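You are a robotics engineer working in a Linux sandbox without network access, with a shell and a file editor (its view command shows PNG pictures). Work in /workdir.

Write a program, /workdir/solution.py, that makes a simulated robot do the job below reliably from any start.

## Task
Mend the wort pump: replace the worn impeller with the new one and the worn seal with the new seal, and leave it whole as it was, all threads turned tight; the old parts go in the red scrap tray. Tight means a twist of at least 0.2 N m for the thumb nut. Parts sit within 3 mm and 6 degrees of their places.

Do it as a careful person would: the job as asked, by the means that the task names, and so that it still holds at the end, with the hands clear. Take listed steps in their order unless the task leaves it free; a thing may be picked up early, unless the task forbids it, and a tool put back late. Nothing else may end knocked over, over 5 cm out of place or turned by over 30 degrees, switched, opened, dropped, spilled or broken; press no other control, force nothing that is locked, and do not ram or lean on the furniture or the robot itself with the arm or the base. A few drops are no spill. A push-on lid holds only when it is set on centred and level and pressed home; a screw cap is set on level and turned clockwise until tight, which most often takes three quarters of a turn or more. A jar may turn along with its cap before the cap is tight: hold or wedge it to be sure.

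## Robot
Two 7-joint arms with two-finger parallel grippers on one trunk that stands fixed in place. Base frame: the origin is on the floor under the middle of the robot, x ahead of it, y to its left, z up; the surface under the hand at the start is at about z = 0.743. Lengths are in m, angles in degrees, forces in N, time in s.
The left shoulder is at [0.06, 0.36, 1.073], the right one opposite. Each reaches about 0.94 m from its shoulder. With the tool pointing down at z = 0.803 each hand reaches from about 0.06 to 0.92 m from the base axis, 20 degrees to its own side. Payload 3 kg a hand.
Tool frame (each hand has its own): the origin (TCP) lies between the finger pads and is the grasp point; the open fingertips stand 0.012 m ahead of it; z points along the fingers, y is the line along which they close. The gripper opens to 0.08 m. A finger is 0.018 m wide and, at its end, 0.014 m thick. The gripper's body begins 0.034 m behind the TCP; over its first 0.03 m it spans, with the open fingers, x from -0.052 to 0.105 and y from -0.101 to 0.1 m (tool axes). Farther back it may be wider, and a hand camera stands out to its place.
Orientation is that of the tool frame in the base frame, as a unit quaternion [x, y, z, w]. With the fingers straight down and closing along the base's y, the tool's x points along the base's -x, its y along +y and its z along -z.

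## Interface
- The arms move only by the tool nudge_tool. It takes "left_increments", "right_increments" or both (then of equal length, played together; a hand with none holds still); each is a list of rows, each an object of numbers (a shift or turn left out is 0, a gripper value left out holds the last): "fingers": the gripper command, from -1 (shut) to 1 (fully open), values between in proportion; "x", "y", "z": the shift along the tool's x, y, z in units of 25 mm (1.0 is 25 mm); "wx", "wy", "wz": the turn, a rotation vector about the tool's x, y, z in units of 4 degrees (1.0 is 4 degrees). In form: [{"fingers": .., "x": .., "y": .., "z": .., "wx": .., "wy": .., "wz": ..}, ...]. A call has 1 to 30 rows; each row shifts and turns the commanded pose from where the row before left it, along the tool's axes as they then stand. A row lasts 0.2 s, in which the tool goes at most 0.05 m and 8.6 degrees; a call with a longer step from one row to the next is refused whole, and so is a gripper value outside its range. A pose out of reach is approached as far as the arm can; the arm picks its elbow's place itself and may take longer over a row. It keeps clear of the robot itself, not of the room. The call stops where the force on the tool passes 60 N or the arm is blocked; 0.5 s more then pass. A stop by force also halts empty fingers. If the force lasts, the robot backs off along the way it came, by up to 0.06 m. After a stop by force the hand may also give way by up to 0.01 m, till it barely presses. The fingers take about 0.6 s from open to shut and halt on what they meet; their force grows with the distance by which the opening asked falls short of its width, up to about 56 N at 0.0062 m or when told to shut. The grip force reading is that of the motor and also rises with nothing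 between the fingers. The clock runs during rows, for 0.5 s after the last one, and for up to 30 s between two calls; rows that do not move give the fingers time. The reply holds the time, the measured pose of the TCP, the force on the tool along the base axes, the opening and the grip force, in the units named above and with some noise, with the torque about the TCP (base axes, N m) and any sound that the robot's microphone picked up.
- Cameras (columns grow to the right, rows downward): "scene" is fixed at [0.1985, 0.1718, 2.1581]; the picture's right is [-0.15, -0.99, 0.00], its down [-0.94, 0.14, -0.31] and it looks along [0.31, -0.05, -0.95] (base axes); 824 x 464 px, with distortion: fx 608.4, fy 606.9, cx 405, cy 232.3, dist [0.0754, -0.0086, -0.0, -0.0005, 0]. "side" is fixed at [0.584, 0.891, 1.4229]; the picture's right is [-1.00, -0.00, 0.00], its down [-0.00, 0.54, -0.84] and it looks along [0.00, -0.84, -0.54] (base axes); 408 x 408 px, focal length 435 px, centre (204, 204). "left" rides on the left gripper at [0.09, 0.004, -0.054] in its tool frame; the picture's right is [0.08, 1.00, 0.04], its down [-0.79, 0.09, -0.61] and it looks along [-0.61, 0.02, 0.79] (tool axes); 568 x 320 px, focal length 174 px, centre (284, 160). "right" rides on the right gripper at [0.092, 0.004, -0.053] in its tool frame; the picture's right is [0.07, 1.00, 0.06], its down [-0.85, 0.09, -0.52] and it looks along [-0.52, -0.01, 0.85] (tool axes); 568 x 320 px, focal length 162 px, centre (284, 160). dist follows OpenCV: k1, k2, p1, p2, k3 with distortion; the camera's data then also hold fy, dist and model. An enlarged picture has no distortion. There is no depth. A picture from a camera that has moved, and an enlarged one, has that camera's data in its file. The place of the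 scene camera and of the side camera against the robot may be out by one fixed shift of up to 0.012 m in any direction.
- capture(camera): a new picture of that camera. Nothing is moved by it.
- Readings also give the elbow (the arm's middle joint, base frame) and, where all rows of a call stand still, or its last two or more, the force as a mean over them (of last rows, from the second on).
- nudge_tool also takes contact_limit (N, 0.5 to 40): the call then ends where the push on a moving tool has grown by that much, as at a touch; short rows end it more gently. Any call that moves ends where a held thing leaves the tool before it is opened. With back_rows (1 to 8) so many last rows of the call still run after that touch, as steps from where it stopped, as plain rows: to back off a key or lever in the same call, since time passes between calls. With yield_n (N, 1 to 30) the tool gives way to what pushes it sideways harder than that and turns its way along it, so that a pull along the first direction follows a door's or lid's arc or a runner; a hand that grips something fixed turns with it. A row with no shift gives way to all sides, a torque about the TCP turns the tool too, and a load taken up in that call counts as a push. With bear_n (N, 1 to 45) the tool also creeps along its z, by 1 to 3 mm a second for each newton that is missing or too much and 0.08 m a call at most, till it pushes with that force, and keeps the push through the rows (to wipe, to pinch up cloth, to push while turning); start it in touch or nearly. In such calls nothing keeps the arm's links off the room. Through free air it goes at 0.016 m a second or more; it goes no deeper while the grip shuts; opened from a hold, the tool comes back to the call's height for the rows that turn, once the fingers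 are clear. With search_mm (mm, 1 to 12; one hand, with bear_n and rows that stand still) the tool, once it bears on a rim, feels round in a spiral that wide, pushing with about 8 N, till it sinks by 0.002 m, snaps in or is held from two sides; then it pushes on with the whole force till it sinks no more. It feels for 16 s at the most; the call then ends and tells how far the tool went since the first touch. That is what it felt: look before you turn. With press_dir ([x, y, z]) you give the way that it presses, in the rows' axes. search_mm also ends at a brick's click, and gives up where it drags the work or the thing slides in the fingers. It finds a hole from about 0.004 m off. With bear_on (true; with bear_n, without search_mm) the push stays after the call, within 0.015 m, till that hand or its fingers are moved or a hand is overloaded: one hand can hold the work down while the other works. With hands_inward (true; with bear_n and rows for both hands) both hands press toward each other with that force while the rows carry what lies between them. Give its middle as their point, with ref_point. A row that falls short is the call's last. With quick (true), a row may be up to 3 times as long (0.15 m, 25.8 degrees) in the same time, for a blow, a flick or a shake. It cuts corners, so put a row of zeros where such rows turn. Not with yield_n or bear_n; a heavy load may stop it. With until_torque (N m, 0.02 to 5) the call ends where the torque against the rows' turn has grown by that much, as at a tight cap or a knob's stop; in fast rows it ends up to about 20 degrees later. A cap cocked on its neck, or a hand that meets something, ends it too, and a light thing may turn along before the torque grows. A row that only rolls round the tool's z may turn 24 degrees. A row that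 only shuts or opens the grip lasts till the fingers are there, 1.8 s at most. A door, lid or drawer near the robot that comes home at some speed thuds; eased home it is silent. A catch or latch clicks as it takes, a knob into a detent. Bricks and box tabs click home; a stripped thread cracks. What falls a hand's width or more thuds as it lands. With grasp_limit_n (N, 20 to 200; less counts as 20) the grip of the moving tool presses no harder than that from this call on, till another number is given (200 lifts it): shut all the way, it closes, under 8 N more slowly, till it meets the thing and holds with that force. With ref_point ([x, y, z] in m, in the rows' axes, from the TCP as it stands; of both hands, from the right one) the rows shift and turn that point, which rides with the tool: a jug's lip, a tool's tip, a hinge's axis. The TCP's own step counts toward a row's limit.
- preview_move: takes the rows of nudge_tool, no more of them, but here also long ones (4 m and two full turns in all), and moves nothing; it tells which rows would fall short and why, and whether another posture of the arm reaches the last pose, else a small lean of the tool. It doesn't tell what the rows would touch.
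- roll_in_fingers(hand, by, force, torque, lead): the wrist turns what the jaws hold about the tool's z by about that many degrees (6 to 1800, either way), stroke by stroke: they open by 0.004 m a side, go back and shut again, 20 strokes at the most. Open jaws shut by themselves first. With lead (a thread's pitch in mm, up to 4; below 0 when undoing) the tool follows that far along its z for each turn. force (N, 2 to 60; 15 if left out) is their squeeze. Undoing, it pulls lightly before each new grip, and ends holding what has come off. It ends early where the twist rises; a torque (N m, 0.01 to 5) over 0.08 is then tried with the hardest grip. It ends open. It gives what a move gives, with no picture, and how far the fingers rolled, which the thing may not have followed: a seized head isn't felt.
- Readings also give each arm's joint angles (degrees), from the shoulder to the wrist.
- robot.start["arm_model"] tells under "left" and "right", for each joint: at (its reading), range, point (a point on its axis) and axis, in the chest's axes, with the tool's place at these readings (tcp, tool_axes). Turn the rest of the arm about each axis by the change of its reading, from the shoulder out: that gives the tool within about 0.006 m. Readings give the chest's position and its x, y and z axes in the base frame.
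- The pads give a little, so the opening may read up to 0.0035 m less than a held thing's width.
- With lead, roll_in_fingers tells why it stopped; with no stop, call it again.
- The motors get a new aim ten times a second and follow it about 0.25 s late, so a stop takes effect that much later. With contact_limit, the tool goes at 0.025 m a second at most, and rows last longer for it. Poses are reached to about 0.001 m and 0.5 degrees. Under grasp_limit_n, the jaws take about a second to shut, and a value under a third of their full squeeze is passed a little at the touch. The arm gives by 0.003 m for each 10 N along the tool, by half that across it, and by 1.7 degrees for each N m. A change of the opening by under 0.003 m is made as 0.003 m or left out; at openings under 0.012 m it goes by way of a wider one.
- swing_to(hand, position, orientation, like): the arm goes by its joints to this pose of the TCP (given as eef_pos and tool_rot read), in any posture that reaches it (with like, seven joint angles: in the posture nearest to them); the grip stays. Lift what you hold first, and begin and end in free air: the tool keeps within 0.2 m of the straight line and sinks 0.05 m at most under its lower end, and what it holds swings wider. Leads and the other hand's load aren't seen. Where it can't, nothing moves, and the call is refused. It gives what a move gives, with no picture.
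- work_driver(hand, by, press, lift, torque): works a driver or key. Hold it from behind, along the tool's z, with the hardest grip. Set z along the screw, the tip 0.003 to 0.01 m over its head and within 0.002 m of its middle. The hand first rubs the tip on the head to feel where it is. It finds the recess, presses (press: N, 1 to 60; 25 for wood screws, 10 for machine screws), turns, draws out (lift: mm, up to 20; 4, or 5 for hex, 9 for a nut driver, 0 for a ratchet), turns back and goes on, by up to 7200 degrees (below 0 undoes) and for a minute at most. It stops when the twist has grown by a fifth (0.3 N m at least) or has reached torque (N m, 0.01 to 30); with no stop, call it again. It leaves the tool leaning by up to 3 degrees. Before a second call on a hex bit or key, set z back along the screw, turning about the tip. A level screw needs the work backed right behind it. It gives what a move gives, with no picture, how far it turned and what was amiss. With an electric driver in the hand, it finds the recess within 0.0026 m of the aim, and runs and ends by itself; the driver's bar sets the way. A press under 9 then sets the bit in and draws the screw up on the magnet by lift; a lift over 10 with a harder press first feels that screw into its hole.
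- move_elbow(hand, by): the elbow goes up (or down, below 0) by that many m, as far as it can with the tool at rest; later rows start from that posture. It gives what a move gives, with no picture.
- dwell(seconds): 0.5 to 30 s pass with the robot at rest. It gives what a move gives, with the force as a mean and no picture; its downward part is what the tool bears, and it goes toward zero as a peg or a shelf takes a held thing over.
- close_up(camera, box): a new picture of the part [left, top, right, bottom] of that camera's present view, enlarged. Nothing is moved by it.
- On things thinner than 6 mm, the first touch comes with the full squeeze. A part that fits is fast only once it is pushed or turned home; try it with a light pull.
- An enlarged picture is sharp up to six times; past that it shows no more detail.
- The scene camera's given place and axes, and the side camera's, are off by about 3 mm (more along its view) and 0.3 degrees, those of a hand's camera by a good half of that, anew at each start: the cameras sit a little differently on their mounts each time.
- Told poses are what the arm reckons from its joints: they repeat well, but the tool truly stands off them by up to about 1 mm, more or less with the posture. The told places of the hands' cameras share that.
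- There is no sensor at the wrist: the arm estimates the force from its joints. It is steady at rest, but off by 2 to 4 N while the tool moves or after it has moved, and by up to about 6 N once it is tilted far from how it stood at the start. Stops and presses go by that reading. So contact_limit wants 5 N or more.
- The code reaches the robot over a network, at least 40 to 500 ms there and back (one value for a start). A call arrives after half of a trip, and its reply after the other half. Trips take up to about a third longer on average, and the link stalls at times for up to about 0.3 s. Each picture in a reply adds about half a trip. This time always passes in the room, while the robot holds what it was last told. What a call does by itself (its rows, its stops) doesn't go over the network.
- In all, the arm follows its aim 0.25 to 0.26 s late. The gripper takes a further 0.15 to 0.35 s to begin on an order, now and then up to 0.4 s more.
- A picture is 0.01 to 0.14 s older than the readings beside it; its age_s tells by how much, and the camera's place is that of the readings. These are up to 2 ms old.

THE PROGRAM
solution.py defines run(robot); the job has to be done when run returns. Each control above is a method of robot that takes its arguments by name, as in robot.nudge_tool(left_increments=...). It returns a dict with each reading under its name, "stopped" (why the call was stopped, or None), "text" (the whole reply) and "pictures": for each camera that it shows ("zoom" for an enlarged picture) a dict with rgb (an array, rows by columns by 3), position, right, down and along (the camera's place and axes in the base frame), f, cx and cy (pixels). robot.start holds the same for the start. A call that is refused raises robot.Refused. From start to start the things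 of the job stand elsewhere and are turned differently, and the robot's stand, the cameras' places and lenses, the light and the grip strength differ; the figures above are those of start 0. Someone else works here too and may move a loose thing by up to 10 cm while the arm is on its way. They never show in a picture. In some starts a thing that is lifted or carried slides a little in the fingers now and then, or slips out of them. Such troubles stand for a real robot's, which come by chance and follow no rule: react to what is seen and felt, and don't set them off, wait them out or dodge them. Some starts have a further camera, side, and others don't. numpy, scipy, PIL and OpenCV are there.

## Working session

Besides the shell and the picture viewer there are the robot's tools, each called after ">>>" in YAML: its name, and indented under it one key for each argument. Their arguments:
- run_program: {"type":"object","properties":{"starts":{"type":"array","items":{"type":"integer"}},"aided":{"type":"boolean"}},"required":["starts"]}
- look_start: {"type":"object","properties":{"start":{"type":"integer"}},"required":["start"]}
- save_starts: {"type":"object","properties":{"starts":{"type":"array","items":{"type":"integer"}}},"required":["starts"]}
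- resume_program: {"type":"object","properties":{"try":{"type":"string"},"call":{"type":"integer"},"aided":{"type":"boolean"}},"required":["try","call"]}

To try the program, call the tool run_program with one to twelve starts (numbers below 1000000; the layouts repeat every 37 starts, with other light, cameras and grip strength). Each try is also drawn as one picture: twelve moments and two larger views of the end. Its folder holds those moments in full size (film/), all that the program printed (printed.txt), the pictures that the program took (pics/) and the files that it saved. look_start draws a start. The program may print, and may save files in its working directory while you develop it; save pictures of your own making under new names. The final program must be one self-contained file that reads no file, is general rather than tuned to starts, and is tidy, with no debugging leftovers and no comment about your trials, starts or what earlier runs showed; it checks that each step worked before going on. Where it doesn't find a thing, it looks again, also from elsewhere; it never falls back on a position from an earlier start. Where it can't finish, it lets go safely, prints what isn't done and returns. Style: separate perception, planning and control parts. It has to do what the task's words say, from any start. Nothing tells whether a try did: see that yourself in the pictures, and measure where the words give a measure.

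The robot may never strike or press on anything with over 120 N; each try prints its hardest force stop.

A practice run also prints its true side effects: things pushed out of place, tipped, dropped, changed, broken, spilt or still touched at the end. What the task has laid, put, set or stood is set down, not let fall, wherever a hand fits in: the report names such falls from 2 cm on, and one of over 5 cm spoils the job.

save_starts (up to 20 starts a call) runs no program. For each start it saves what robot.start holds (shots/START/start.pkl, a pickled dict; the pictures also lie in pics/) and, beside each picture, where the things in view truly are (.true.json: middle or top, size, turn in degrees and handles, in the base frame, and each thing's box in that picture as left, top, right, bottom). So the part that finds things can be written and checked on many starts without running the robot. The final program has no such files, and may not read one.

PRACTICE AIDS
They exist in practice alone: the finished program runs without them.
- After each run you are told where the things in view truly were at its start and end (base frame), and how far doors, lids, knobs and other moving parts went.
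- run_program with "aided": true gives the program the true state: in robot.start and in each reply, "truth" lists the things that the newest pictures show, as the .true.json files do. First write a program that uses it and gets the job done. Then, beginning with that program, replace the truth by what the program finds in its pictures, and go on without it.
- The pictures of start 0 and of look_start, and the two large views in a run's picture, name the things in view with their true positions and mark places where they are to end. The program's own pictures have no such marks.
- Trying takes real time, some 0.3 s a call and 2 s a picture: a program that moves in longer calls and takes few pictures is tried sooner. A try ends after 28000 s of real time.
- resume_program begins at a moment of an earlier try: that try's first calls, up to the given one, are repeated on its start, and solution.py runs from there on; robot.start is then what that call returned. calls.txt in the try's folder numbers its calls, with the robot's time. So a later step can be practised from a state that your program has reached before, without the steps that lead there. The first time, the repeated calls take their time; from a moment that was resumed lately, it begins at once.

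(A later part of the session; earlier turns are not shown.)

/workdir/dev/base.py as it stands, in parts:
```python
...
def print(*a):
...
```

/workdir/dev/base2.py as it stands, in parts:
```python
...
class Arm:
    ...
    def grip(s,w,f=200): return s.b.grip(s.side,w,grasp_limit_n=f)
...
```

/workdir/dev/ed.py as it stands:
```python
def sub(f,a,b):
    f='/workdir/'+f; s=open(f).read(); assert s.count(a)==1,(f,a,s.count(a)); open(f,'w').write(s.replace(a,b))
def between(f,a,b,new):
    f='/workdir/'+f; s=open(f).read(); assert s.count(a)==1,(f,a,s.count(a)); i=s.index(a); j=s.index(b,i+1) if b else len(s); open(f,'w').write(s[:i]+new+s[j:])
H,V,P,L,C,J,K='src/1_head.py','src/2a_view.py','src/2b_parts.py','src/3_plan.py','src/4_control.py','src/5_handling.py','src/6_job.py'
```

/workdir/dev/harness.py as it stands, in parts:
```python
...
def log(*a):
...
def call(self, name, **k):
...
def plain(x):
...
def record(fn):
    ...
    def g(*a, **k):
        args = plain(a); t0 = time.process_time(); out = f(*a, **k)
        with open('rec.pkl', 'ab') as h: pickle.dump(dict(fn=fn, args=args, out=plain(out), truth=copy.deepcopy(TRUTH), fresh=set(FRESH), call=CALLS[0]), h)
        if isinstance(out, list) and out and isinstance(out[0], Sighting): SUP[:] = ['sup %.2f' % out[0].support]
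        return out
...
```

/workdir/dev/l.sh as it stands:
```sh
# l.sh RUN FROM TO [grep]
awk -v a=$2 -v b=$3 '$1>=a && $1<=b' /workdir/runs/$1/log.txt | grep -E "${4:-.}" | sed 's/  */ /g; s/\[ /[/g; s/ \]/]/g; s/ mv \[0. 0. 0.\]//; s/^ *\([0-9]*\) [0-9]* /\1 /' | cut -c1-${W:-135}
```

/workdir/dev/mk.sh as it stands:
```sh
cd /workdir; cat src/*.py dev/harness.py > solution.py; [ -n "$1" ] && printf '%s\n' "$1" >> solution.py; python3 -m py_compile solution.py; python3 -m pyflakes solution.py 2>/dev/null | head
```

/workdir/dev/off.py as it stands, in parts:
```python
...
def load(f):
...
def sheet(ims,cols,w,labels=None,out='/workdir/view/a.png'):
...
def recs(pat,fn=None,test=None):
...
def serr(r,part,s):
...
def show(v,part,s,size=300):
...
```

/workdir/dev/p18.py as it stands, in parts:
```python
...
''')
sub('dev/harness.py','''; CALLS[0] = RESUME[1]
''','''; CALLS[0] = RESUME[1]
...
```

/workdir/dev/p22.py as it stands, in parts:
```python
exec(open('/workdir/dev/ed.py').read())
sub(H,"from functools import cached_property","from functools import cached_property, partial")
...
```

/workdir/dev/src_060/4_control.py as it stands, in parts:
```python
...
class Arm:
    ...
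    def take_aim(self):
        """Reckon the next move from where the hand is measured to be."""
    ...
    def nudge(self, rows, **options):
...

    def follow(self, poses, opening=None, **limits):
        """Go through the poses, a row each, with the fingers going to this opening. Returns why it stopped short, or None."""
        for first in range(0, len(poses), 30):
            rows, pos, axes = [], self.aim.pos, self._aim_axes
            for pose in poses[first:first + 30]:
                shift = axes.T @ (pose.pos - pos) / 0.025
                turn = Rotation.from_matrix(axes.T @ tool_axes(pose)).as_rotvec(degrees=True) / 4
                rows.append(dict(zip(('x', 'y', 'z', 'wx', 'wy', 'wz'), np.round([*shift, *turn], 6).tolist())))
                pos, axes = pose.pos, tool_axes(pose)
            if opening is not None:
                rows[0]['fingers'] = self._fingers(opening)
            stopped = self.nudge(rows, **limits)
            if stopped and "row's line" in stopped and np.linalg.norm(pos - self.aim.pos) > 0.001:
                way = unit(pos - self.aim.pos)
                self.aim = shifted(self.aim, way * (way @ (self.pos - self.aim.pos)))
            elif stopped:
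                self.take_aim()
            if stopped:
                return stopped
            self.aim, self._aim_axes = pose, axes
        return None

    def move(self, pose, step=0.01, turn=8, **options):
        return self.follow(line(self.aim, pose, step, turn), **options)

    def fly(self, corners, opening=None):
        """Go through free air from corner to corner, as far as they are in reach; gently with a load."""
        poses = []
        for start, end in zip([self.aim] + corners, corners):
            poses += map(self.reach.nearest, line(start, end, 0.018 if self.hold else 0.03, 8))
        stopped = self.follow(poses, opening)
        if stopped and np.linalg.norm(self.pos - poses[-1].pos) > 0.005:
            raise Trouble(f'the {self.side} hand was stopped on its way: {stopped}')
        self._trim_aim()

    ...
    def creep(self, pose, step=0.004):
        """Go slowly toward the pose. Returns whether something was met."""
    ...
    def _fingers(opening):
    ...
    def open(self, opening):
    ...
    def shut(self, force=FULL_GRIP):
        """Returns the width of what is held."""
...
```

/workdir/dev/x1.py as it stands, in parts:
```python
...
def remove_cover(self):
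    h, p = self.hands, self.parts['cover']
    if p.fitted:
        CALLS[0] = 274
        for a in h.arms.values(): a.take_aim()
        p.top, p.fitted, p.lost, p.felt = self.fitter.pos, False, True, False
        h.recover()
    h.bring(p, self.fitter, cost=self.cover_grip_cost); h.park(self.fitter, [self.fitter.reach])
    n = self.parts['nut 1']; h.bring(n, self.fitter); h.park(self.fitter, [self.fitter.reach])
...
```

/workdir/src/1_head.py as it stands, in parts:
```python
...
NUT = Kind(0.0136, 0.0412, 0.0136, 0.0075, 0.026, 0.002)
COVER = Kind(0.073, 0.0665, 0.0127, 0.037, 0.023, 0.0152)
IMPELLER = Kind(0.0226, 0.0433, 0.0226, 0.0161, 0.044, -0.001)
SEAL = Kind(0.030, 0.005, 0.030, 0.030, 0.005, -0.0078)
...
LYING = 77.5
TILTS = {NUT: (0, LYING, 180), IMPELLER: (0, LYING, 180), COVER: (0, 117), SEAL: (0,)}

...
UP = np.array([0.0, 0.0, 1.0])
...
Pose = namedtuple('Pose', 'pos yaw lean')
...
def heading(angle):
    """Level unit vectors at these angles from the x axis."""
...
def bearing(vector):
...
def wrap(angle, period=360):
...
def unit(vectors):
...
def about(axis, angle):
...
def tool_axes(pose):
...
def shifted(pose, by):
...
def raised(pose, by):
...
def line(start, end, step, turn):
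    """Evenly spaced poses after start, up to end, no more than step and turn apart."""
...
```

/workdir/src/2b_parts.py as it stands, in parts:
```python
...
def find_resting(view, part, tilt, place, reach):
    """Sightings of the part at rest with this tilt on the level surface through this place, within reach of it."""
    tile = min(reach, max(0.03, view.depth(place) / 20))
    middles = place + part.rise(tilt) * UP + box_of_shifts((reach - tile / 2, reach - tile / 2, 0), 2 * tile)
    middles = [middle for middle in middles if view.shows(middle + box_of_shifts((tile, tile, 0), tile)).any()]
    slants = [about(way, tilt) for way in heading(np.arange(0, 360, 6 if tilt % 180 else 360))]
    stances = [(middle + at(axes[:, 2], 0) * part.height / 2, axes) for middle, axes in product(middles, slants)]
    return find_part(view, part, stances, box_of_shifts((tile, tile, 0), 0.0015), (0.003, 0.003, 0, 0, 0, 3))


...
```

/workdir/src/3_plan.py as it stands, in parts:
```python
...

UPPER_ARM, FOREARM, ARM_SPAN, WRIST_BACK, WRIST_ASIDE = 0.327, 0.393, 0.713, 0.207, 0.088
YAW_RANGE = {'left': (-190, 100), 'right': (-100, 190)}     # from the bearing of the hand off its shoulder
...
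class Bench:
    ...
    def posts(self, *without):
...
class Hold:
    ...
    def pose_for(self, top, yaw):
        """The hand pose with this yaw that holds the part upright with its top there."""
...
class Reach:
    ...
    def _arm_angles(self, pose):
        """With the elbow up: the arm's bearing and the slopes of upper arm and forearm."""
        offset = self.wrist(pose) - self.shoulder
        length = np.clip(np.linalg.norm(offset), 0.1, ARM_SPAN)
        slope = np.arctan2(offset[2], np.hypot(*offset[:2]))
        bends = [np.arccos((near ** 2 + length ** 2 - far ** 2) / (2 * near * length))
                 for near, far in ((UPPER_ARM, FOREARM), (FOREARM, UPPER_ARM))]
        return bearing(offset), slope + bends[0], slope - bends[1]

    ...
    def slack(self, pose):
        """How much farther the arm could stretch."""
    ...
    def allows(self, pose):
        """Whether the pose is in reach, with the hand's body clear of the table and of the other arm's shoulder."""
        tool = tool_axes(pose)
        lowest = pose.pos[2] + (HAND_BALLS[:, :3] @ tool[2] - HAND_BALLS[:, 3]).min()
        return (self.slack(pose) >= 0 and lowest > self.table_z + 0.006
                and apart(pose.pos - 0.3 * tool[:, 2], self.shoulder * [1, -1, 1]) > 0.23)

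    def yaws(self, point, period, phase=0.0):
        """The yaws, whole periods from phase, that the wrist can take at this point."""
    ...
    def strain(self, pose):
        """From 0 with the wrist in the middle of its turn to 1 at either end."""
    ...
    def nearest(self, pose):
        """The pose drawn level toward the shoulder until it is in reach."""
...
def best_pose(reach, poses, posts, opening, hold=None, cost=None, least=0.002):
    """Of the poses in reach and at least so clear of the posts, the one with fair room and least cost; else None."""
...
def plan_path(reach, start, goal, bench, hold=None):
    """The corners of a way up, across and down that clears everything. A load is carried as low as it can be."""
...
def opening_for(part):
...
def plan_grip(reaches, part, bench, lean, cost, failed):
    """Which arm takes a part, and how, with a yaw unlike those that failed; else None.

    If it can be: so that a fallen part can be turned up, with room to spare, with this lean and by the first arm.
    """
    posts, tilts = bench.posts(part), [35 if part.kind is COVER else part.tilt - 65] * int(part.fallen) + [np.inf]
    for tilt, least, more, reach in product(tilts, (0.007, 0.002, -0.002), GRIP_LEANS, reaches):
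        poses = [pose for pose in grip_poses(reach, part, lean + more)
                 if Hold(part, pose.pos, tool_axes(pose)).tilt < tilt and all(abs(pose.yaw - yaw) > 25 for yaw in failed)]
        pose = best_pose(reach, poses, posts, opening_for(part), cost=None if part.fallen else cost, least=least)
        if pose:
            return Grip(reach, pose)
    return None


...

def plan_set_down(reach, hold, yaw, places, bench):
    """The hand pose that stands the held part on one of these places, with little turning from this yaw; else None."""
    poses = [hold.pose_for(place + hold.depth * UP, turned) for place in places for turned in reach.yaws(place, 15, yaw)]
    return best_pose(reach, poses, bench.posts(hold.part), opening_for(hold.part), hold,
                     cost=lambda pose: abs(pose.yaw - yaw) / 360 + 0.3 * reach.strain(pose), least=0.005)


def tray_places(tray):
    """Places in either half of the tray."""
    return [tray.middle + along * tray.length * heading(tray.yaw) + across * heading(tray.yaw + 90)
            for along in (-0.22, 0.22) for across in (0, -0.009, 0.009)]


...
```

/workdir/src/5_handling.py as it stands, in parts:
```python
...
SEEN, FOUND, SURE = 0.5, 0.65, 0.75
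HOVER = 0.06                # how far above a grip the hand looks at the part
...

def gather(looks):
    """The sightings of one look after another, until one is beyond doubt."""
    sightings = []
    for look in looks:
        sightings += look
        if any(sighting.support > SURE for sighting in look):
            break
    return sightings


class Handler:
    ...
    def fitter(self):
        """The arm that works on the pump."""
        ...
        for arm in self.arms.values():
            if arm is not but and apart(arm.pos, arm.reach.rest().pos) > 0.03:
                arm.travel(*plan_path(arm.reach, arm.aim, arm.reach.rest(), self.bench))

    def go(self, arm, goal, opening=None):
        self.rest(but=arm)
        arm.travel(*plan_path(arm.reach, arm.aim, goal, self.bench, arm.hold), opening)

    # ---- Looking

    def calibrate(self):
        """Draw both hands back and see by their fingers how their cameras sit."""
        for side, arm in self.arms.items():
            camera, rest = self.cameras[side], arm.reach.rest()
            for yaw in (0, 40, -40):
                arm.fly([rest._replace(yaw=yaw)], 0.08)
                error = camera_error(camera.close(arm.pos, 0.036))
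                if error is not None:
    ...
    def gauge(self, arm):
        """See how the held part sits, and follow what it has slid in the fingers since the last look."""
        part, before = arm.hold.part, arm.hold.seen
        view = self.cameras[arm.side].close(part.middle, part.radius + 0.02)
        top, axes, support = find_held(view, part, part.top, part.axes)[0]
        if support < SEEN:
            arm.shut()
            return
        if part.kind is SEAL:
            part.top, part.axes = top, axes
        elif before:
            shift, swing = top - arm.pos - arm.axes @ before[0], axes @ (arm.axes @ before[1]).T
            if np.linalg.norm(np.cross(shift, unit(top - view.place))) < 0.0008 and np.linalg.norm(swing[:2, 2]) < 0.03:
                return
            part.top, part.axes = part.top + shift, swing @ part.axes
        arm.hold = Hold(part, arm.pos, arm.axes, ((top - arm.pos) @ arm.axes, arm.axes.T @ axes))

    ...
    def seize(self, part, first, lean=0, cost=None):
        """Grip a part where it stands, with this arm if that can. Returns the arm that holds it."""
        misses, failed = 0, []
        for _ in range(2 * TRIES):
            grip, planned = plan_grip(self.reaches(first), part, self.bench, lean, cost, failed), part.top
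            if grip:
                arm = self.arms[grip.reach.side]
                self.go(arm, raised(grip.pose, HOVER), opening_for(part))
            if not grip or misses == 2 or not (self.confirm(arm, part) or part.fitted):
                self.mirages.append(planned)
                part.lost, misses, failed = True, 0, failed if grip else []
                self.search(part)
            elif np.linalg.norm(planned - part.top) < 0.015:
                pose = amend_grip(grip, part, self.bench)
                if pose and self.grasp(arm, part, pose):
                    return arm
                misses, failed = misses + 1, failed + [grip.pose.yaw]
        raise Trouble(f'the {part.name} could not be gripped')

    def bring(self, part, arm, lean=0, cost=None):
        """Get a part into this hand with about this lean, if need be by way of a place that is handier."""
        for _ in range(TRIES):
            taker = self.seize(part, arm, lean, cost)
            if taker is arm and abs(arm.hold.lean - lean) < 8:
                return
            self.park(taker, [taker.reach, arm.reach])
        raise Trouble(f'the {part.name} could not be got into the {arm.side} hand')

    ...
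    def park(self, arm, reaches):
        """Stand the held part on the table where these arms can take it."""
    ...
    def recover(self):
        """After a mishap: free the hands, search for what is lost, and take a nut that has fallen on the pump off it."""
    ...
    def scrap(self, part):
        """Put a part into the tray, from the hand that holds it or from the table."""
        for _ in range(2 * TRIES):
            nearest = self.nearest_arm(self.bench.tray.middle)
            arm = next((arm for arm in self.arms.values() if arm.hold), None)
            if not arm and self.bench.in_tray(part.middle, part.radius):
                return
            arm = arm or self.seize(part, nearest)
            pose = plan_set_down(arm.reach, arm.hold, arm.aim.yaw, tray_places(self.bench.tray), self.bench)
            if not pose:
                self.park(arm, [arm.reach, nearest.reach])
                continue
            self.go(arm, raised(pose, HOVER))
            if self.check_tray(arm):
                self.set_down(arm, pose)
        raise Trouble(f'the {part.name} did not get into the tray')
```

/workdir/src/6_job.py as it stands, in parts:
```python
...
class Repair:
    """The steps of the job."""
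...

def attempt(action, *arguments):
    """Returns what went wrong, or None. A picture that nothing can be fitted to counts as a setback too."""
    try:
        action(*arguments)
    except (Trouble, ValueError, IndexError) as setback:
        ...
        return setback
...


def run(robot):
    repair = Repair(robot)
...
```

```bash
cd /workdir && grep -l "preview_move" dev/*.py runs/*/calls.txt | head; for d in $(grep -l "preview_move" runs/*/calls.txt | head -2); do head -c 1500 $(dirname $d)/printed.txt; done
```

```text
dev/e1.py
runs/003_start0/calls.txt
<class 'list'> [{'name': 'new impeller', 'centre': [0.571, 0.304, 0.766], 'size': [0.048, 0.048, 0.045], 'yaw': 157.0, 'tilt': 0, 'foot_top_z': [0.743, 0.789]}, {'name': 'new seal', 'centre': [0.792, 0.355, 0.761], 'size': [0.063, 0.063, 0.005], 'yaw': -165.0, 'tilt': 0, 'foot_top_z': [0.759, 0.764]}, {'name': 'pump cover', 'centre': [0.68, 0.163, 0.924], 'size': [0.14, 0.118, 0.07], 'yaw': -89.0, 'tilt': 0, 'foot_top_z': [0.889, 0.959]}, {'name': 'thumb nut', 'centre': [0.729, 0.147, 0.92], 'size': [0.029, 0.029, 0.043], 'yaw': 138.0, 'tilt': 0, 'foot_top_z': [0.898, 0.942]}, {'name': 'thumb nut', 'centre': [0.679, 0.223, 0.92], 'size': [0.029, 0.029, 0.043], 'yaw': -109.0, 'tilt': 0, 'foot_top_z': [0.899, 0.942]}, {'name': 'thumb nut', 'centre': [0.632, 0.145, 0.92], 'size': [0.029, 0.029, 0.043], 'yaw': 109.0, 'tilt': 0, 'foot_top_z': [0.898, 0.941]}, {'name': 'worn seal', 'centre': [0.68, 0.169, 0.887], 'size': [0.063, 0.063, 0.005], 'yaw': -89.0, 'tilt': 0, 'foot_top_z': [0.884, 0.889]}, {'name': 'scrap tray', 'top': [0.69, -0.105, 0.748], 'size': [0.133, 0.185], 'yaw': -106.0}]
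{'position': array([0.1985, 0.1718, 2.1581]), 'right': array([-0.1492, -0.9888,  0.    ]), 'down': array([-0.9388,  0.1416, -0.3141]), 'along': array([ 0.3106, -0.0469, -0.9494]), 'f': 2178.8, 'cx': 252.1, 'cy': 824.6, 'age_s': 0.08, 'rgb': (460, 824, 3)} 0.5188610553741455
{'position': array([0.1985, 0.1718, 2.1581]), 'right': array([-0.1492, -0.9888,  0.    ]), 'down': array([-0.9388,  0.1416, 
```

```bash
cd /workdir && cat > dev/x2.py <<'E'
RESUME = ('060_start35', 263, 'take the cover off'); UNTIL = 'take the cover off'; CAP[:] = [300, 15]
def remove_cover(self):
    arm = self.fitter
    for goal in (Pose(np.array([0.37, 0.21, 0.85]), -203.0, -45.0), Pose(np.array([0.5, 0.3, 0.85]), -20.0, -45.0), Pose(np.array([0.38, 0.36, 0.8]), 0.0, -62.0), Pose(np.array([0.95, 0.3, 0.85]), 0.0, 0.0)):
        rows, pos, axes = [], arm.aim.pos, arm._aim_axes
        for pose in line(arm.aim, goal, 0.05, 20):
            shift = axes.T @ (pose.pos - pos) / 0.025
            turn = Rotation.from_matrix(axes.T @ tool_axes(pose)).as_rotvec(degrees=True) / 4
            rows.append(dict(zip(('x', 'y', 'z', 'wx', 'wy', 'wz'), np.round([*shift, *turn], 6).tolist())))
            pos, axes = pose.pos, tool_axes(pose)
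        t = time.time(); rep = arm.link.robot.preview_move(left_increments=rows)
        log('PREVIEW', len(rows), round(time.time() - t, 2), {k: str(v)[:600] for k, v in rep.items() if k != 'truth'})
Repair.remove_cover = remove_cover
E
sh dev/mk.sh "$(cat dev/x2.py)"
```

```text
(no output)
```

>>> resume_program:
  try: "060_start35"
  call: 263
  aided: true

```text
start 35: the program ran to its end; ended at 436 s after 4 calls; force stops 0; side effects: none; picture: runs/064_start35/film.png
truly, at the start (base frame, m): new impeller middle [0.639, 0.376, 0.755], turned -79.0 degrees; new seal middle [0.616, 0.493, 0.752], turned -143.0 degrees; pump cover middle [0.693, 0.252, 0.916], turned -77.0 degrees; thumb nut middle [0.745, 0.246, 0.913], turned -111.0 degrees; thumb nut middle [0.68, 0.311, 0.911], turned -77.0 degrees; thumb nut middle [0.648, 0.224, 0.911], turned 78.0 degrees; scrap tray top [0.73, -0.018, 0.736], turned -76.0 degrees
truly, at the end (base frame, m): 
The pump is mended.
```

```bash
cd /workdir && cut -c1-900 runs/064_start35/log.txt
```

```text
 263    0 ===== take the cover off
 263    0 PREVIEW 15 0.46 {'stopped': 'None', 'text': 'left hand would fall short: row 15 (row 15: joint 5 at its end (1 is at the shoulder); short by 0.003 m and 6.0 degrees; another posture of the arm reaches the last pose)', 'left hand would fall short': 'row 15 (row 15: joint 5 at its end (1 is at the shoulder); short by 0.003 m and 6.0 degrees; another posture of the arm reaches the last pose)', 'pictures': '{}'}
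 263    0 PREVIEW 6 0.07 {'stopped': 'None', 'text': 'every row is in reach', 'every row is in reach': '', 'pictures': '{}'}
 263    0 PREVIEW 6 0.07 {'stopped': 'None', 'text': 'every row is in reach', 'every row is in reach': '', 'pictures': '{}'}
 263    0 PREVIEW 10 0.23 {'stopped': 'None', 'text': 'left hand would fall short: row 9, 10 (row 9: the arm is stretched; short by 0.04 m and 7.0 degrees; no clear posture reaches the last pose from here)', 'left hand would fall short': 'row 9, 10 (row 9: the arm is stretched; short by 0.04 m and 7.0 degrees; no clear posture reaches the last pose from here)', 'pictures': '{}'}
```

```bash
cd /workdir && cat > dev/p23.py <<'E'
exec(open('/workdir/dev/ed.py').read())
sub(L,"UPPER_ARM, FOREARM, ARM_SPAN, WRIST_BACK, WRIST_ASIDE = 0.327, 0.393, 0.713, 0.207, 0.088","UPPER_ARM, FOREARM, ARM_FOLDED, ARM_SPAN, WRIST_BACK, WRIST_ASIDE = 0.327, 0.393, 0.225, 0.713, 0.207, 0.088")
sub(L,"np.clip(np.linalg.norm(offset), 0.1, ARM_SPAN)","np.clip(np.linalg.norm(offset), ARM_FOLDED, ARM_SPAN)")
sub(L,"return (self.slack(pose) >= 0 and lowest","return (0 <= self.slack(pose) < ARM_SPAN - ARM_FOLDED and lowest")
between(C,"    def follow(self, poses","    def move(self",'''    def _rows(self, poses):
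        """The rows that lead from the aim through these poses."""
        rows, pos, axes = [], self.aim.pos, self._aim_axes
        for pose in poses:
            shift = axes.T @ (pose.pos - pos) / 0.025
            turn = Rotation.from_matrix(axes.T @ tool_axes(pose)).as_rotvec(degrees=True) / 4
            rows.append(dict(zip(('x', 'y', 'z', 'wx', 'wy', 'wz'), np.round([*shift, *turn], 6).tolist())))
            pos, axes = pose.pos, tool_axes(pose)
        return rows

    def _way(self, corners, step, turn):
        """Poses from corner to corner, as far as they are in reach."""
        return [self.reach.nearest(pose) for start, end in zip([self.aim] + corners, corners) for pose in line(start, end, step, turn)]

    def follow(self, poses, opening=None, **limits):
        """Go through the poses, a row each, with the fingers going to this opening. Returns why it stopped short, or None."""
        for first in range(0, len(poses), 30):
            rows, end = self._rows(poses[first:first + 30]), poses[:first + 30][-1]
            if opening is not None:
                rows[0]['fingers'] = self._fingers(opening)
            stopped = self.nudge(rows, **limits)
            if stopped and "row's line" in stopped and np.linalg.norm(end.pos - self.aim.pos) > 0.001:
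                way = unit(end.pos - self.aim.pos)
                self.aim = shifted(self.aim, way * (way @ (self.pos - self.aim.pos)))
            elif stopped:
                self.take_aim()
            if stopped:
                return stopped
            self.aim, self._aim_axes = end, tool_axes(end)
        return None

''')
between(C,"    def fly(self, corners","        stopped = self.follow(poses, opening)",'''    def can_fly(self, corners):
        rows = self._rows(self._way(corners, 0.06, 24)[:30])
        return 'fall short' not in self.link.call('preview_move', **{f'{self.side}_increments': rows})['text']

    def fly(self, corners, opening=None):
        """Go through free air from corner to corner; gently with a load."""
        poses = self._way(corners, 0.018 if self.hold else 0.03, 8)
''')
sub(J,"""            if grip:
                arm = self.arms[grip.reach.side]
                self.go(arm, raised(grip.pose, HOVER), opening_for(part))
            if not grip or misses""","""            arm = grip and self.arms[grip.reach.side]
            if grip and attempt(self.go, arm, raised(grip.pose, HOVER), opening_for(part)):
                failed.append(grip.pose.yaw)
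            elif not grip or misses""")
sub(J,"""            if pose:
                self.go(arm, raised(pose, HOVER))
                return self.set_down""","""            if pose and self.can_carry(arm, pose):
                self.go(arm, raised(pose, HOVER))
                return self.set_down""")
sub(J,"""            if not pose:
                self.park(arm, [arm.reach, nearest.reach])""","""            if not (pose and self.can_carry(arm, pose)):
                self.park(arm, [arm.reach, nearest.reach])""")
sub(J,"""    # ---- Looking
""",'''    def can_carry(self, arm, goal):
        """A steep lean may bring a joint to its end: then the robot is asked."""
        return abs(goal.lean) < 25 or arm.can_fly(plan_path(arm.reach, arm.aim, raised(goal, HOVER), self.bench, arm.hold) + [goal])

    # ---- Looking
''')
s=open('/workdir/'+K).read(); i=s.index("def attempt("); j=s.index("def run(robot)"); att=s[i:j]; open('/workdir/'+K,'w').write(s[:i]+s[j:])
sub(J,"def gather(looks):",att+"def gather(looks):")
E
python3 dev/p23.py; sh dev/mk.sh "$(cat dev/x1.py)"
```

```text
(no output)
```

>>> resume_program:
  try: "060_start35"
  call: 274
  aided: true

```text
start 35: the program ran to its end; ended at 578 s after 84 calls; force stops 0; side effects: none; picture: runs/065_start35/film.png
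truly, at the start (base frame, m): new impeller middle [0.639, 0.376, 0.755], turned -79.0 degrees; new seal middle [0.616, 0.493, 0.752], turned -143.0 degrees; pump cover middle [0.693, 0.252, 0.916], turned -77.0 degrees; thumb nut middle [0.745, 0.246, 0.913], turned -111.0 degrees; thumb nut middle [0.68, 0.311, 0.911], turned -77.0 degrees; thumb nut middle [0.648, 0.224, 0.911], turned 78.0 degrees; scrap tray top [0.73, -0.018, 0.736], turned -76.0 degrees
truly, at the end (base frame, m): new impeller middle [0.639, 0.376, 0.755], turned -79.0 degrees; new seal middle [0.616, 0.493, 0.752], turned -143.0 degrees; pump cover middle [0.398, 0.191, 0.768], turned 62.0 degrees; thumb nut middle [0.482, -0.142, 0.745], turned 138.0 degrees; thumb nut middle [0.743, 0.463, 0.745], turned 11.0 degrees; thumb nut middle [0.499, 0.335, 0.754], turned 123.0 degrees; worn impeller middle [0.692, 0.258, 0.876], turned -77.0 degrees; worn seal middle [0.692, 0.258, 0.878], turned -77.0 degrees; scrap tray top [0.73, -0.018, 0.736], turned -76.0 degrees
The pump is mended.
```

```bash
cd /workdir && W=200 sh dev/l.sh 065_start35 0 999 | head -40
```

```text
263 ===== take the cover off
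282 accept True cover [0.561 0.161 0.767] tilt 0 mv [-33.8 -70.9 -186.4] search 0.95
285 accept True cover [0.56 0.161 0.767] tilt 0 mv [-0.7 -0.2 0.] confirm 0.97
289 gauge l y61 l0 w24.8 cover [0.56 0.161 0.767] tilt 0 sup 0.93
289 grasp True l y61 l0 w24.8 cover [0.56 0.161 0.767] tilt 0 
292 gauge l y61 l0 w24.8 cover [0.395 0.185 0.827] tilt 0 sup 0.89
299 accept True cover [0.395 0.185 0.767] tilt 0 mv [0. 0.1 0.] confirm 0.98
303 accept True nut 1 [0.568 0.251 0.754] tilt 180 mv [3.7 -2.3 -43.7] confirm 0.83
305 accept True nut 1 [0.568 0.249 0.754] tilt 180 mv [-0.4 -1.3 0.] confirm 0.84
309 gauge l y-15 l26 w15.3 nut 1 [0.568 0.25 0.754] tilt 180/180 ERR [0.2 -2.1 0.1] sup 0.56
309 grasp True l y-15 l26 w15.3 nut 1 [0.568 0.25 0.754] tilt 180/180 ERR [0.2 -2.1 0.1] 
312 !SLID thumb nut [6.5 1.9 18.1] [6.9 0.5 16.8] tilt 180 109
313 gauge l y90 l-45 w15.3 nut 1 [0.754 0.46 0.813] tilt 109/109 ERR [-0.4 -0.6 -1.] mv [-1.3 -0.3 -0.3] sup 0.60
320 accept True nut 1 [0.757 0.477 0.745] tilt 78/77 ERR [-0. 0.2 -0.3] mv [1.3 -5.1 -26.5] confirm 0.76
322 accept True nut 1 [0.758 0.476 0.745] tilt 78/77 ERR [0.7 -0.9 -0.3] mv [0.3 -1.1 0.] confirm 1.00
326 gauge l y90 l12 w27.5 nut 1 [0.758 0.476 0.745] tilt 78/78 ERR [0.8 -0.9 -0.3] sup 0.99
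326 grasp True l y90 l12 w27.5 nut 1 [0.758 0.476 0.745] tilt 78/78 ERR [0.8 -0.9 -0.3] 
329 !SLID thumb nut [-13.6 0.8 10.8] [-12.1 0. 10.] tilt 78 3
330 gauge l y105 l-62 w27.5 nut 1 [0.755 0.435 0.815] tilt 15/3 ERR [-0.3 -6.7 -0.3] mv [-0.9 0.9 -0.2] sup 0.98
331 !SLID thumb nut [-12.1 0. 10.] [-12.5 -0.1 10.2] tilt 3 18
337 accept True nut 1 [0.757 0.445 0.745] tilt 77/77 ERR [-0.2 -0.2 -0.3] mv [11.1 -14.2 -26.5] confirm 0.72
339 accept True nut 1 [0.758 0.441 0.745] tilt 77/77 ERR [1.1 -3.7 -0.3] mv [1.2 -3.5 0.] confirm 0.57
343 gauge l y-70 l0 w27.2 nut 1 [0.758 0.441 0.745] tilt 77/78 ERR [1.6 -3.8 -0.3] sup 0.75
343 grasp True l y-70 l0 w27.2 nut 1 [0.758 0.441 0.745] tilt 77/78 ERR [1.6 -3.8 -0.3] 
346 gauge l y-70 l-0 w27.2 nut 1 [0.748 0.46 0.804] tilt 77/78 ERR [0.8 -4.3 -0.3] sup 0.79
353 accept False nut 1 [0.748 0.46 0.754] tilt 0/77 ERR [4.9 -2.9 9.1] confirm 0.00
358 accept True nut 1 [0.743 0.46 0.745] tilt 77/77 ERR [-0. -2.9 -0.3] mv [1.2 -20.4 -26.5] search 0.91
```

```bash
cd /workdir && cat > dev/p24.py <<'E'
exec(open('/workdir/dev/ed.py').read())
sub(J,'''        """See how the held part sits, and follow what it has slid in the fingers since the last look."""''','''        """See how the held part sits, and follow what it has slid since the last look. Seen end on, its swing does not show."""''')
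sub(J,"""            shift, swing = top - arm.pos - arm.axes @ before[0], axes @ (arm.axes @ before[1]).T
            if np.linalg.norm(np.cross(shift, unit(top - view.place))) < 0.0008 and""","""            sight, shift = unit(top - view.place), top - arm.pos - arm.axes @ before[0]
            swing = np.eye(3) if abs(sight @ part.axes[:, 2]) > 0.93 else axes @ (arm.axes @ before[1]).T
            if np.linalg.norm(np.cross(shift, sight)) < 0.0008 and""")
sub(J,"if taker is arm and abs(arm.hold.lean - lean) < 8:","if taker is arm and abs(arm.hold.lean - lean) + arm.hold.tilt * (part.kind is not SEAL) < 8:")
between(L,"def plan_set_down(","def tray_places",'''def plan_set_down(reach, hold, yaw, places, bench):
    """The hand pose that stands the held part on one of these places, with little turning from this yaw; else None.

    A part that has yet to be turned up is laid a quarter turn round, to offer other grips.
    """
    turn = 90 if hold.tilt > 45 and not hold.part.worn else 0
    poses = [hold.pose_for(place + hold.depth * UP, turned) for place in places for turned in reach.yaws(place, 15, yaw)]
    return best_pose(reach, poses, bench.posts(hold.part), opening_for(hold.part), hold, least=0.005,
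                     cost=lambda pose: abs(abs(pose.yaw - yaw) - turn) / 360 + 0.3 * reach.strain(pose))


''')
E
python3 dev/p24.py; sed -i 's/CALLS\[0\] = 274/CALLS[0] = 281/; s/= self.fitter.pos, False/= np.array([0.573, 0.227, 1.0]), False/' dev/x1.py; sh dev/mk.sh "$(cat dev/x1.py)"
```

```text
(no output)
```

>>> resume_program:
  try: "060_start35"
  call: 281
  aided: true

```text
start 35: the program ran to its end; ended at 570 s after 74 calls; force stops 0; side effects: none; picture: runs/066_start35/film.png
truly, at the start (base frame, m): new impeller middle [0.639, 0.376, 0.755], turned -79.0 degrees; new seal middle [0.616, 0.493, 0.752], turned -143.0 degrees; pump cover middle [0.693, 0.252, 0.916], turned -77.0 degrees; thumb nut middle [0.745, 0.246, 0.913], turned -111.0 degrees; thumb nut middle [0.68, 0.311, 0.911], turned -77.0 degrees; thumb nut middle [0.648, 0.224, 0.911], turned 78.0 degrees; scrap tray top [0.73, -0.018, 0.736], turned -76.0 degrees
truly, at the end (base frame, m): new impeller middle [0.639, 0.376, 0.755], turned -79.0 degrees; new seal middle [0.616, 0.493, 0.752], turned -143.0 degrees; pump cover middle [0.398, 0.191, 0.768], turned 62.0 degrees; thumb nut middle [0.482, -0.142, 0.745], turned 138.0 degrees; thumb nut middle [0.754, 0.443, 0.754], turned -29.0 degrees; thumb nut middle [0.499, 0.335, 0.754], turned 123.0 degrees; worn impeller middle [0.692, 0.258, 0.876], turned -77.0 degrees; worn seal middle [0.692, 0.258, 0.878], turned -77.0 degrees; scrap tray top [0.73, -0.018, 0.736], turned -76.0 degrees; seal rest middle [0.619, 0.497, 0.741], turned -54.0 degrees; spares box middle [0.88, 0.722, 0.769], turned -96.0 degrees; leaflet middle [1.038, 0.234, 0.864], turned -70.0 degrees
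The pump is mended.
```

```bash
cd /workdir && W=200 sh dev/l.sh 066_start35 305 999 | head -40; sed -n '1p;280,290p' runs/063_start35/calls.txt; sed -i 's/CALLS\[0\] = 281/CALLS[0] = 282/' dev/x1.py; sh dev/mk.sh "$(cat dev/x1.py)"
```

```text
306 accept True nut 1 [0.568 0.25 0.754] tilt 180 mv [-0.2 -0.6 0.] confirm 0.83
310 gauge l y-15 l26 w15.3 nut 1 [0.568 0.25 0.754] tilt 180/180 ERR [0.2 -1.2 0.1] sup 0.62
310 grasp True l y-15 l26 w15.3 nut 1 [0.568 0.25 0.754] tilt 180/180 ERR [0.2 -1.2 0.1] 
313 !SLID thumb nut [6.6 1.1 17.3] [6.8 0. 15.9] tilt 180 109
314 gauge l y90 l-45 w15.3 nut 1 [0.755 0.455 0.815] tilt 150/109 ERR [0.2 -6.4 1.5] mv [-0.9 3.8 -8.8] sup 0.61
321 accept True nut 1 [0.759 0.47 0.745] tilt 78/77 ERR [-0.3 -0. -0.3] mv [3.1 -2.7 -26.5] confirm 0.64
323 accept True nut 1 [0.759 0.469 0.745] tilt 78/77 ERR [0.1 -0.5 -0.3] mv [0.6 -0.5 0.] confirm 1.00
327 gauge l y91 l12 w27.2 nut 1 [0.759 0.469 0.745] tilt 78/78 ERR [-0.2 -0.5 0.7] sup 1.00
327 grasp True l y91 l12 w27.2 nut 1 [0.759 0.469 0.745] tilt 78/78 ERR [-0.2 -0.5 0.7] 
330 !SLID thumb nut [-13.2 -0.2 11.4] [-12.3 0.6 10.3] tilt 78 4
331 gauge l y106 l-62 w27.2 nut 1 [0.755 0.441 0.814] tilt 4/4 ERR [0.6 0.1 -0.6] sup 0.96
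338 accept True nut 1 [0.754 0.441 0.754] tilt 0/0 ERR [0. -0.8 0.1] mv [-0.2 -0.8 0.] confirm 0.82
341 accept True nut 1 [0.756 0.439 0.754] tilt 0/0 ERR [1.8 -2.9 0.1] mv [1.6 -2.9 0.] confirm 0.99
345 gauge l y-45 l0 w27.2 nut 1 [0.756 0.439 0.754] tilt 0/0 ERR [1.7 -3. 0.1] sup 1.00
345 grasp True l y-45 l0 w27.2 nut 1 [0.756 0.439 0.754] tilt 0/0 ERR [1.7 -3. 0.1] 
348 gauge l y-45 l0 w27.2 nut 1 [0.755 0.44 0.814] tilt 0/0 ERR [1.8 -3. -0.7] sup 1.00
355 accept True nut 1 [0.755 0.441 0.754] tilt 0/0 ERR [1.1 -2.5 0.1] mv [-0.7 0.5 0.] confirm 1.00
1 2.2 s nudge_tool
280 463.4 s nudge_tool
281 463.4 s capture
282 463.6 s close_up
283 470.3 s swing_to
284 472.0 s nudge_tool
285 472.0 s close_up
286 475.5 s nudge_tool
287 477.8 s nudge_tool
288 479.7 s nudge_tool
289 479.7 s close_up
290 481.1 s nudge_tool
```

>>> resume_program:
  try: "063_start35"
  call: 282
  aided: true

```text
start 35: the program ran to its end; ended at 570 s after 74 calls; force stops 0; side effects: none; picture: runs/067_start35/film.png
truly, at the start (base frame, m): new impeller middle [0.639, 0.376, 0.755], turned -79.0 degrees; new seal middle [0.616, 0.493, 0.752], turned -143.0 degrees; pump cover middle [0.693, 0.252, 0.916], turned -77.0 degrees; thumb nut middle [0.745, 0.246, 0.913], turned -111.0 degrees; thumb nut middle [0.68, 0.311, 0.911], turned -77.0 degrees; thumb nut middle [0.648, 0.224, 0.911], turned 78.0 degrees; scrap tray top [0.73, -0.018, 0.736], turned -76.0 degrees
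truly, at the end (base frame, m): new impeller middle [0.639, 0.376, 0.755], turned -79.0 degrees; new seal middle [0.616, 0.493, 0.752], turned -143.0 degrees; pump cover middle [0.399, 0.191, 0.768], turned 61.0 degrees; thumb nut middle [0.482, -0.142, 0.745], turned 138.0 degrees; thumb nut middle [0.754, 0.442, 0.754], turned -17.0 degrees; thumb nut middle [0.499, 0.335, 0.754], turned 123.0 degrees; worn impeller middle [0.692, 0.258, 0.876], turned -77.0 degrees; worn seal middle [0.692, 0.258, 0.878], turned -77.0 degrees; scrap tray top [0.73, -0.018, 0.736], turned -76.0 degrees; seal rest middle [0.619, 0.497, 0.741], turned -54.0 degrees; spares box middle [0.88, 0.722, 0.769], turned -96.0 degrees; leaflet middle [1.038, 0.234, 0.864], turned -70.0 degrees
The pump is mended.
```

```bash
cd /workdir && python3 - <<'E'
exec(open('/workdir/dev/ed.py').read())
sub(J,"""        if support < SEEN:
            arm.shut()""","""        if support < (SURE if part.fallen else SEEN):
            arm.shut()""")
E
cat > dev/x3.py <<'E'
RESUME = ('060_start36', 277, 'scrap the worn impeller'); UNTIL = 'scrap the worn impeller'; CAP[:] = [900, 25]
TODO = [122, -122, 55, 180, -110, 0]
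def scrap_impeller(self):
    h, p = self.hands, self.parts['cover']; arm = h.arms['left']
    while TODO:
        az = TODO.pop(0); log('TIP', az)
        arm = h.seize(p, arm, -40, lambda pose: abs(wrap(pose.yaw - p.yaw - az - 180)) / 3)
        spot = np.array([0.52, 0.33, self.bench.table_z + 0.13])
        arm.move(raised(arm.aim, 0.08)); arm.move(Pose(spot, arm.aim.yaw, 42.0)); log('az', bearing(-p.axes[2]), p.tilt)
        arm.creep(raised(arm.aim, -0.1)); arm.open(0.06); arm.fly([shifted(arm.aim, -0.04 * arm.axes[:, 2]), raised(shifted(arm.aim, -0.04 * arm.axes[:, 2]), 0.1)])
        p.lost = True; h.recover()
        h.bring(p, self.fitter, cost=self.cover_grip_cost); log('BROUGHT'); h.park(self.fitter, [self.fitter.reach])
Repair.scrap_impeller = scrap_impeller
E
sh dev/mk.sh "$(cat dev/x3.py)"
```

```text
(no output)
```

>>> resume_program:
  try: "060_start36"
  call: 277
  aided: true

```text
start 36: the program ran to its end; ended at 1413 s after 113 calls; force stops 0; side effects: none; picture: runs/068_start36/film.png
truly, at the start (base frame, m): new impeller middle [0.577, 0.106, 0.761], turned -85.0 degrees; new seal middle [0.832, 0.177, 0.759], turned -22.0 degrees; pump cover middle [0.691, 0.013, 0.908], turned -100.0 degrees; thumb nut middle [0.733, -0.01, 0.904], turned -100.0 degrees; thumb nut middle [0.7, 0.068, 0.905], turned 25.0 degrees; thumb nut middle [0.643, 0.006, 0.904], turned -100.0 degrees; worn seal middle [0.692, 0.019, 0.873], turned -100.0 degrees; scrap tray top [0.559, -0.249, 0.744], turned -114.0 degrees
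truly, at the end (base frame, m): new impeller middle [0.577, 0.106, 0.761], turned -85.0 degrees; new seal middle [0.832, 0.177, 0.759], turned -22.0 degrees; pump cover middle [0.529, 0.314, 0.771], turned -143.0 degrees; thumb nut middle [0.65, 0.216, 0.76], turned -52.0 degrees; thumb nut middle [0.501, -0.04, 0.76], turned -169.0 degrees; thumb nut middle [0.471, 0.066, 0.76], turned -69.0 degrees; worn impeller middle [0.692, 0.019, 0.872], turned -100.0 degrees; worn seal middle [0.692, 0.019, 0.873], turned -100.0 degrees; scrap tray top [0.559, -0.249, 0.744], turned -114.0 degrees
Setback: the cover slipped out of the fingers.
Setback: cap reached.
Not done: scrap the worn impeller.
```

```bash
cd /workdir; cut -c1-170 runs/068_start36/log.txt | sed 's/  */ /g' | head -60
```

```text
 277 0 ===== scrap the worn impeller
 277 0 TIP 122
 279 540 accept True cover [0.485 0.245 0.773] tilt 0/0 ERR [ 0.3 -1.6 0.6] dy 0.0 mv [-0.1 -0. 0. ] confirm 0.94
 283 547 gauge l y-160 l-40 w22.6 cover [0.485 0.245 0.773] tilt 0/0 ERR [ 0.2 -1.1 0.6] dy 0.3 mv [0. 0. 0.] sup 0.80
 283 547 grasp True l y-160 l-40 w22.6 cover [0.485 0.245 0.773] tilt 0/0 ERR [ 0.2 -1.1 0.6] dy 0.3 
 284 550 !MOVED pump cover [0.4851 0.2462 0.772 ] -> [0.4722 0.2492 0.772 ] -100.0 -101.0 0
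 284 550 TROUBLE the cover slipped out of the fingers
 292 560 accept True cover [0.471 0.248 0.773] tilt 0/0 ERR [-1.1 -1.2 0.6] dy -0.1 mv [-14.2 3.4 -68.7] search 0.96
 292 560 ===== scrap the worn impeller
 292 560 TIP -122
 295 567 accept True cover [0.473 0.249 0.773] tilt 0/0 ERR [ 0.5 -0.2 0.6] dy -0.1 mv [1.7 1. 0. ] confirm 0.89
 299 574 gauge l y-41 l-40 w22.5 cover [0.473 0.249 0.773] tilt 0/0 ERR [-0.4 -1.2 0.6] dy -0.1 mv [0. 0. 0.] sup 0.88
 299 574 grasp True l y-41 l-40 w22.5 cover [0.473 0.249 0.773] tilt 0/0 ERR [-0.4 -1.2 0.6] dy -0.1 
 301 580 !SLID pump cover [-11.2 1.2 14.6] [-13.5 -5.3 12.2] tilt 0 82
 301 580 az -120.36731686342972 81.72384858907907
 315 596 accept False cover [0.534 0.318 0.782] tilt 82/106 ERR [ 5.4 3.9 10.9] dy 16.4 mv [0. 0. 0.] search 0.00
 327 644 accept False cover [0.534 0.318 0.782] tilt 82/106 ERR [ 5.4 3.9 10.9] dy 16.4 mv [0. 0. 0.] search 0.00
 350 654 accept False cover [0.534 0.318 0.782] tilt 82/106 ERR [ 5.4 3.9 10.9] dy 16.4 mv [0. 0. 0.] search 0.00
 353 1116 accept True cover [0.536 0.312 0.766] tilt 117/106 ERR [ 7.4 -1.7 -5.1] dy 22.5 mv [ 3.9 -8.3 -35.3] search 0.78
 355 1136 accept False cover [0.536 0.312 0.766] tilt 117/106 ERR [ 7.4 -1.7 -5.1] dy 22.5 mv [0. 0. 0.] confirm 0.00
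 364 1145 accept False cover [0.536 0.312 0.766] tilt 117/106 ERR [ 7.4 -1.7 -5.1] dy 22.5 mv [0. 0. 0.] search 0.00
 376 1188 accept False cover [0.536 0.312 0.766] tilt 117/106 ERR [ 7.4 -1.7 -5.1] dy 22.5 mv [0. 0. 0.] search 0.00
 390 1197 TROUBLE cap reached
 390 1197 TROUBLE cap reached
```

```bash
cd /workdir && python3 - <<'E'
exec(open('/workdir/dev/ed.py').read())
sub(H,"COVER: (0, 117)","COVER: (0, 106, 117)")
sub(P,"""    slants = [about(way, tilt) for way in heading(np.arange(0, 360, 6 if tilt % 180 else 360))]
""","""    turn = 360 if tilt % 180 == 0 else 6 if part.kind is COVER else 10
    slants = [about(way, tilt) for way in heading(np.arange(0, 360, turn))]
""")
E
python3 - <<'E'
exec(open('/workdir/dev/off.py').read())
seen=set();ims=[];V=[]
for r in recs('068_start36',['find_resting'],test=lambda r:r['call'] in (309,310,318,319,353,355)):
    if r['call'] in seen: continue
    seen.add(r['call']); v,part,_,place,reach=r['args']
    for lift in (0,0.005,0.0075):
        t0=time.time(); s=find_resting(v,part,106,np.array([0.53,0.314,place[2]+lift]),0.04)[0]
        print(r['call'],v.cam,lift,serr(r,part,s)[0],round(bearing(s.axes[2])),round(s.support,2),round(time.time()-t0,1))
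    ims.append(show(v,part,s,330))
sheet(ims,3,330)
E
```

```text
318 left 0 [ 4.3  1.6 -5.1] 108 0.7 1.9
318 left 0.005 [ 2.9  2.7 -0.1] 110 0.64 1.8
318 left 0.0075 [4.  2.1 2.4] 136 0.6 1.9
353 left 0 [ 5.2  1.8 -5.1] 66 0.65 2.0
353 left 0.005 [ 3.   3.  -0.1] 68 0.65 2.0
353 left 0.0075 [2.4 4.4 2.4] 66 0.61 2.0Traceback (most recent call last):
  File "<stdin>", line 5, in <module>
ValueError: not enough values to unpack (expected 5, got 2)
```

View /workdir/view/a.png

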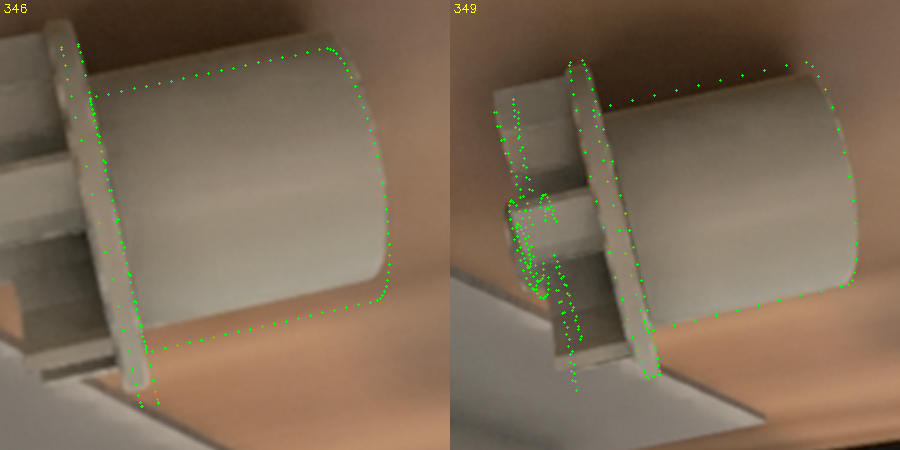

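```bash
cd /workdir && python3 - <<'E'
exec(open('/workdir/dev/ed.py').read())
sub(H,"0.0127, 0.037, 0.023","0.0127, 0.039, 0.023")
sub('dev/harness.py',"args = plain(a); t0","args = plain(a + tuple(k.values())); t0")
E
cat > dev/t_cov2.py <<'E'
exec(open('/workdir/dev/off.py').read())
if len(sys.argv)>1: exec(open(sys.argv[1]).read())
seen=set();ims=[];labs=[]
for run,calls,tilt,pl in (('068_start36',(307,308,318,321,353,355),106,(0.53,0.314,0.7393)),('060_start35',(282,291,295,338),117,(0.488,0.218,0.7322)),('063_start35',(285,),117,(0.5,0.21,0.7322))):
  for r in recs(run,['find_resting'],test=lambda r:r['call'] in calls):
    if r['id'] in seen: continue
    seen.add(r['id']); v,part=r['args'][:2]
    t0=time.time(); s=find_resting(v,part,tilt,np.array(pl),0.04)[0]
    print(r['id'],v.cam,(s.top-0.035*s.axes[:,2]).round(4),round(bearing(s.axes[:,2])),round(bearing(s.axes[2])),round(s.support,2),round(unit((v.place-s.top)@s.axes)[2],2),round(time.time()-t0,1))
    ims.append(show(v,part,s,300)); labs.append(r['id'])
sheet(ims,4,300,labs)
E
python3 dev/t_cov2.py; grep " pump \[" runs/060_start36/log.txt
```

```text
068s36/318 left [0.5348 0.314  0.7677] 139 102 0.66 -0.13 1.9
068s36/353 left [0.5351 0.3139 0.7677] 138 68 0.66 0.04 1.9
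068s36/355 left [0.5375 0.3151 0.7677] 136 58 0.51 0.26 2.0
060s35/282 scene [0.5009 0.2101 0.7601] -24 -64 0.83 -0.6 2.4
060s35/291 left [0.5005 0.2098 0.7601] -24 -64 0.86 -0.68 2.0
060s35/295 left [0.4997 0.2106 0.7601] -23 -64 0.83 -0.58 2.0
060s35/338 left [0.5007 0.2102 0.7601] -24 -64 0.85 -0.54 2.0
063s35/285 left [0.499  0.2122 0.7601] -23 -66 0.67 0.05 2.0
  39   62 pump [0.6916 0.0187 0.7401] 0.9776 -99.7 table err 0.1 fitter left clutter 523
```

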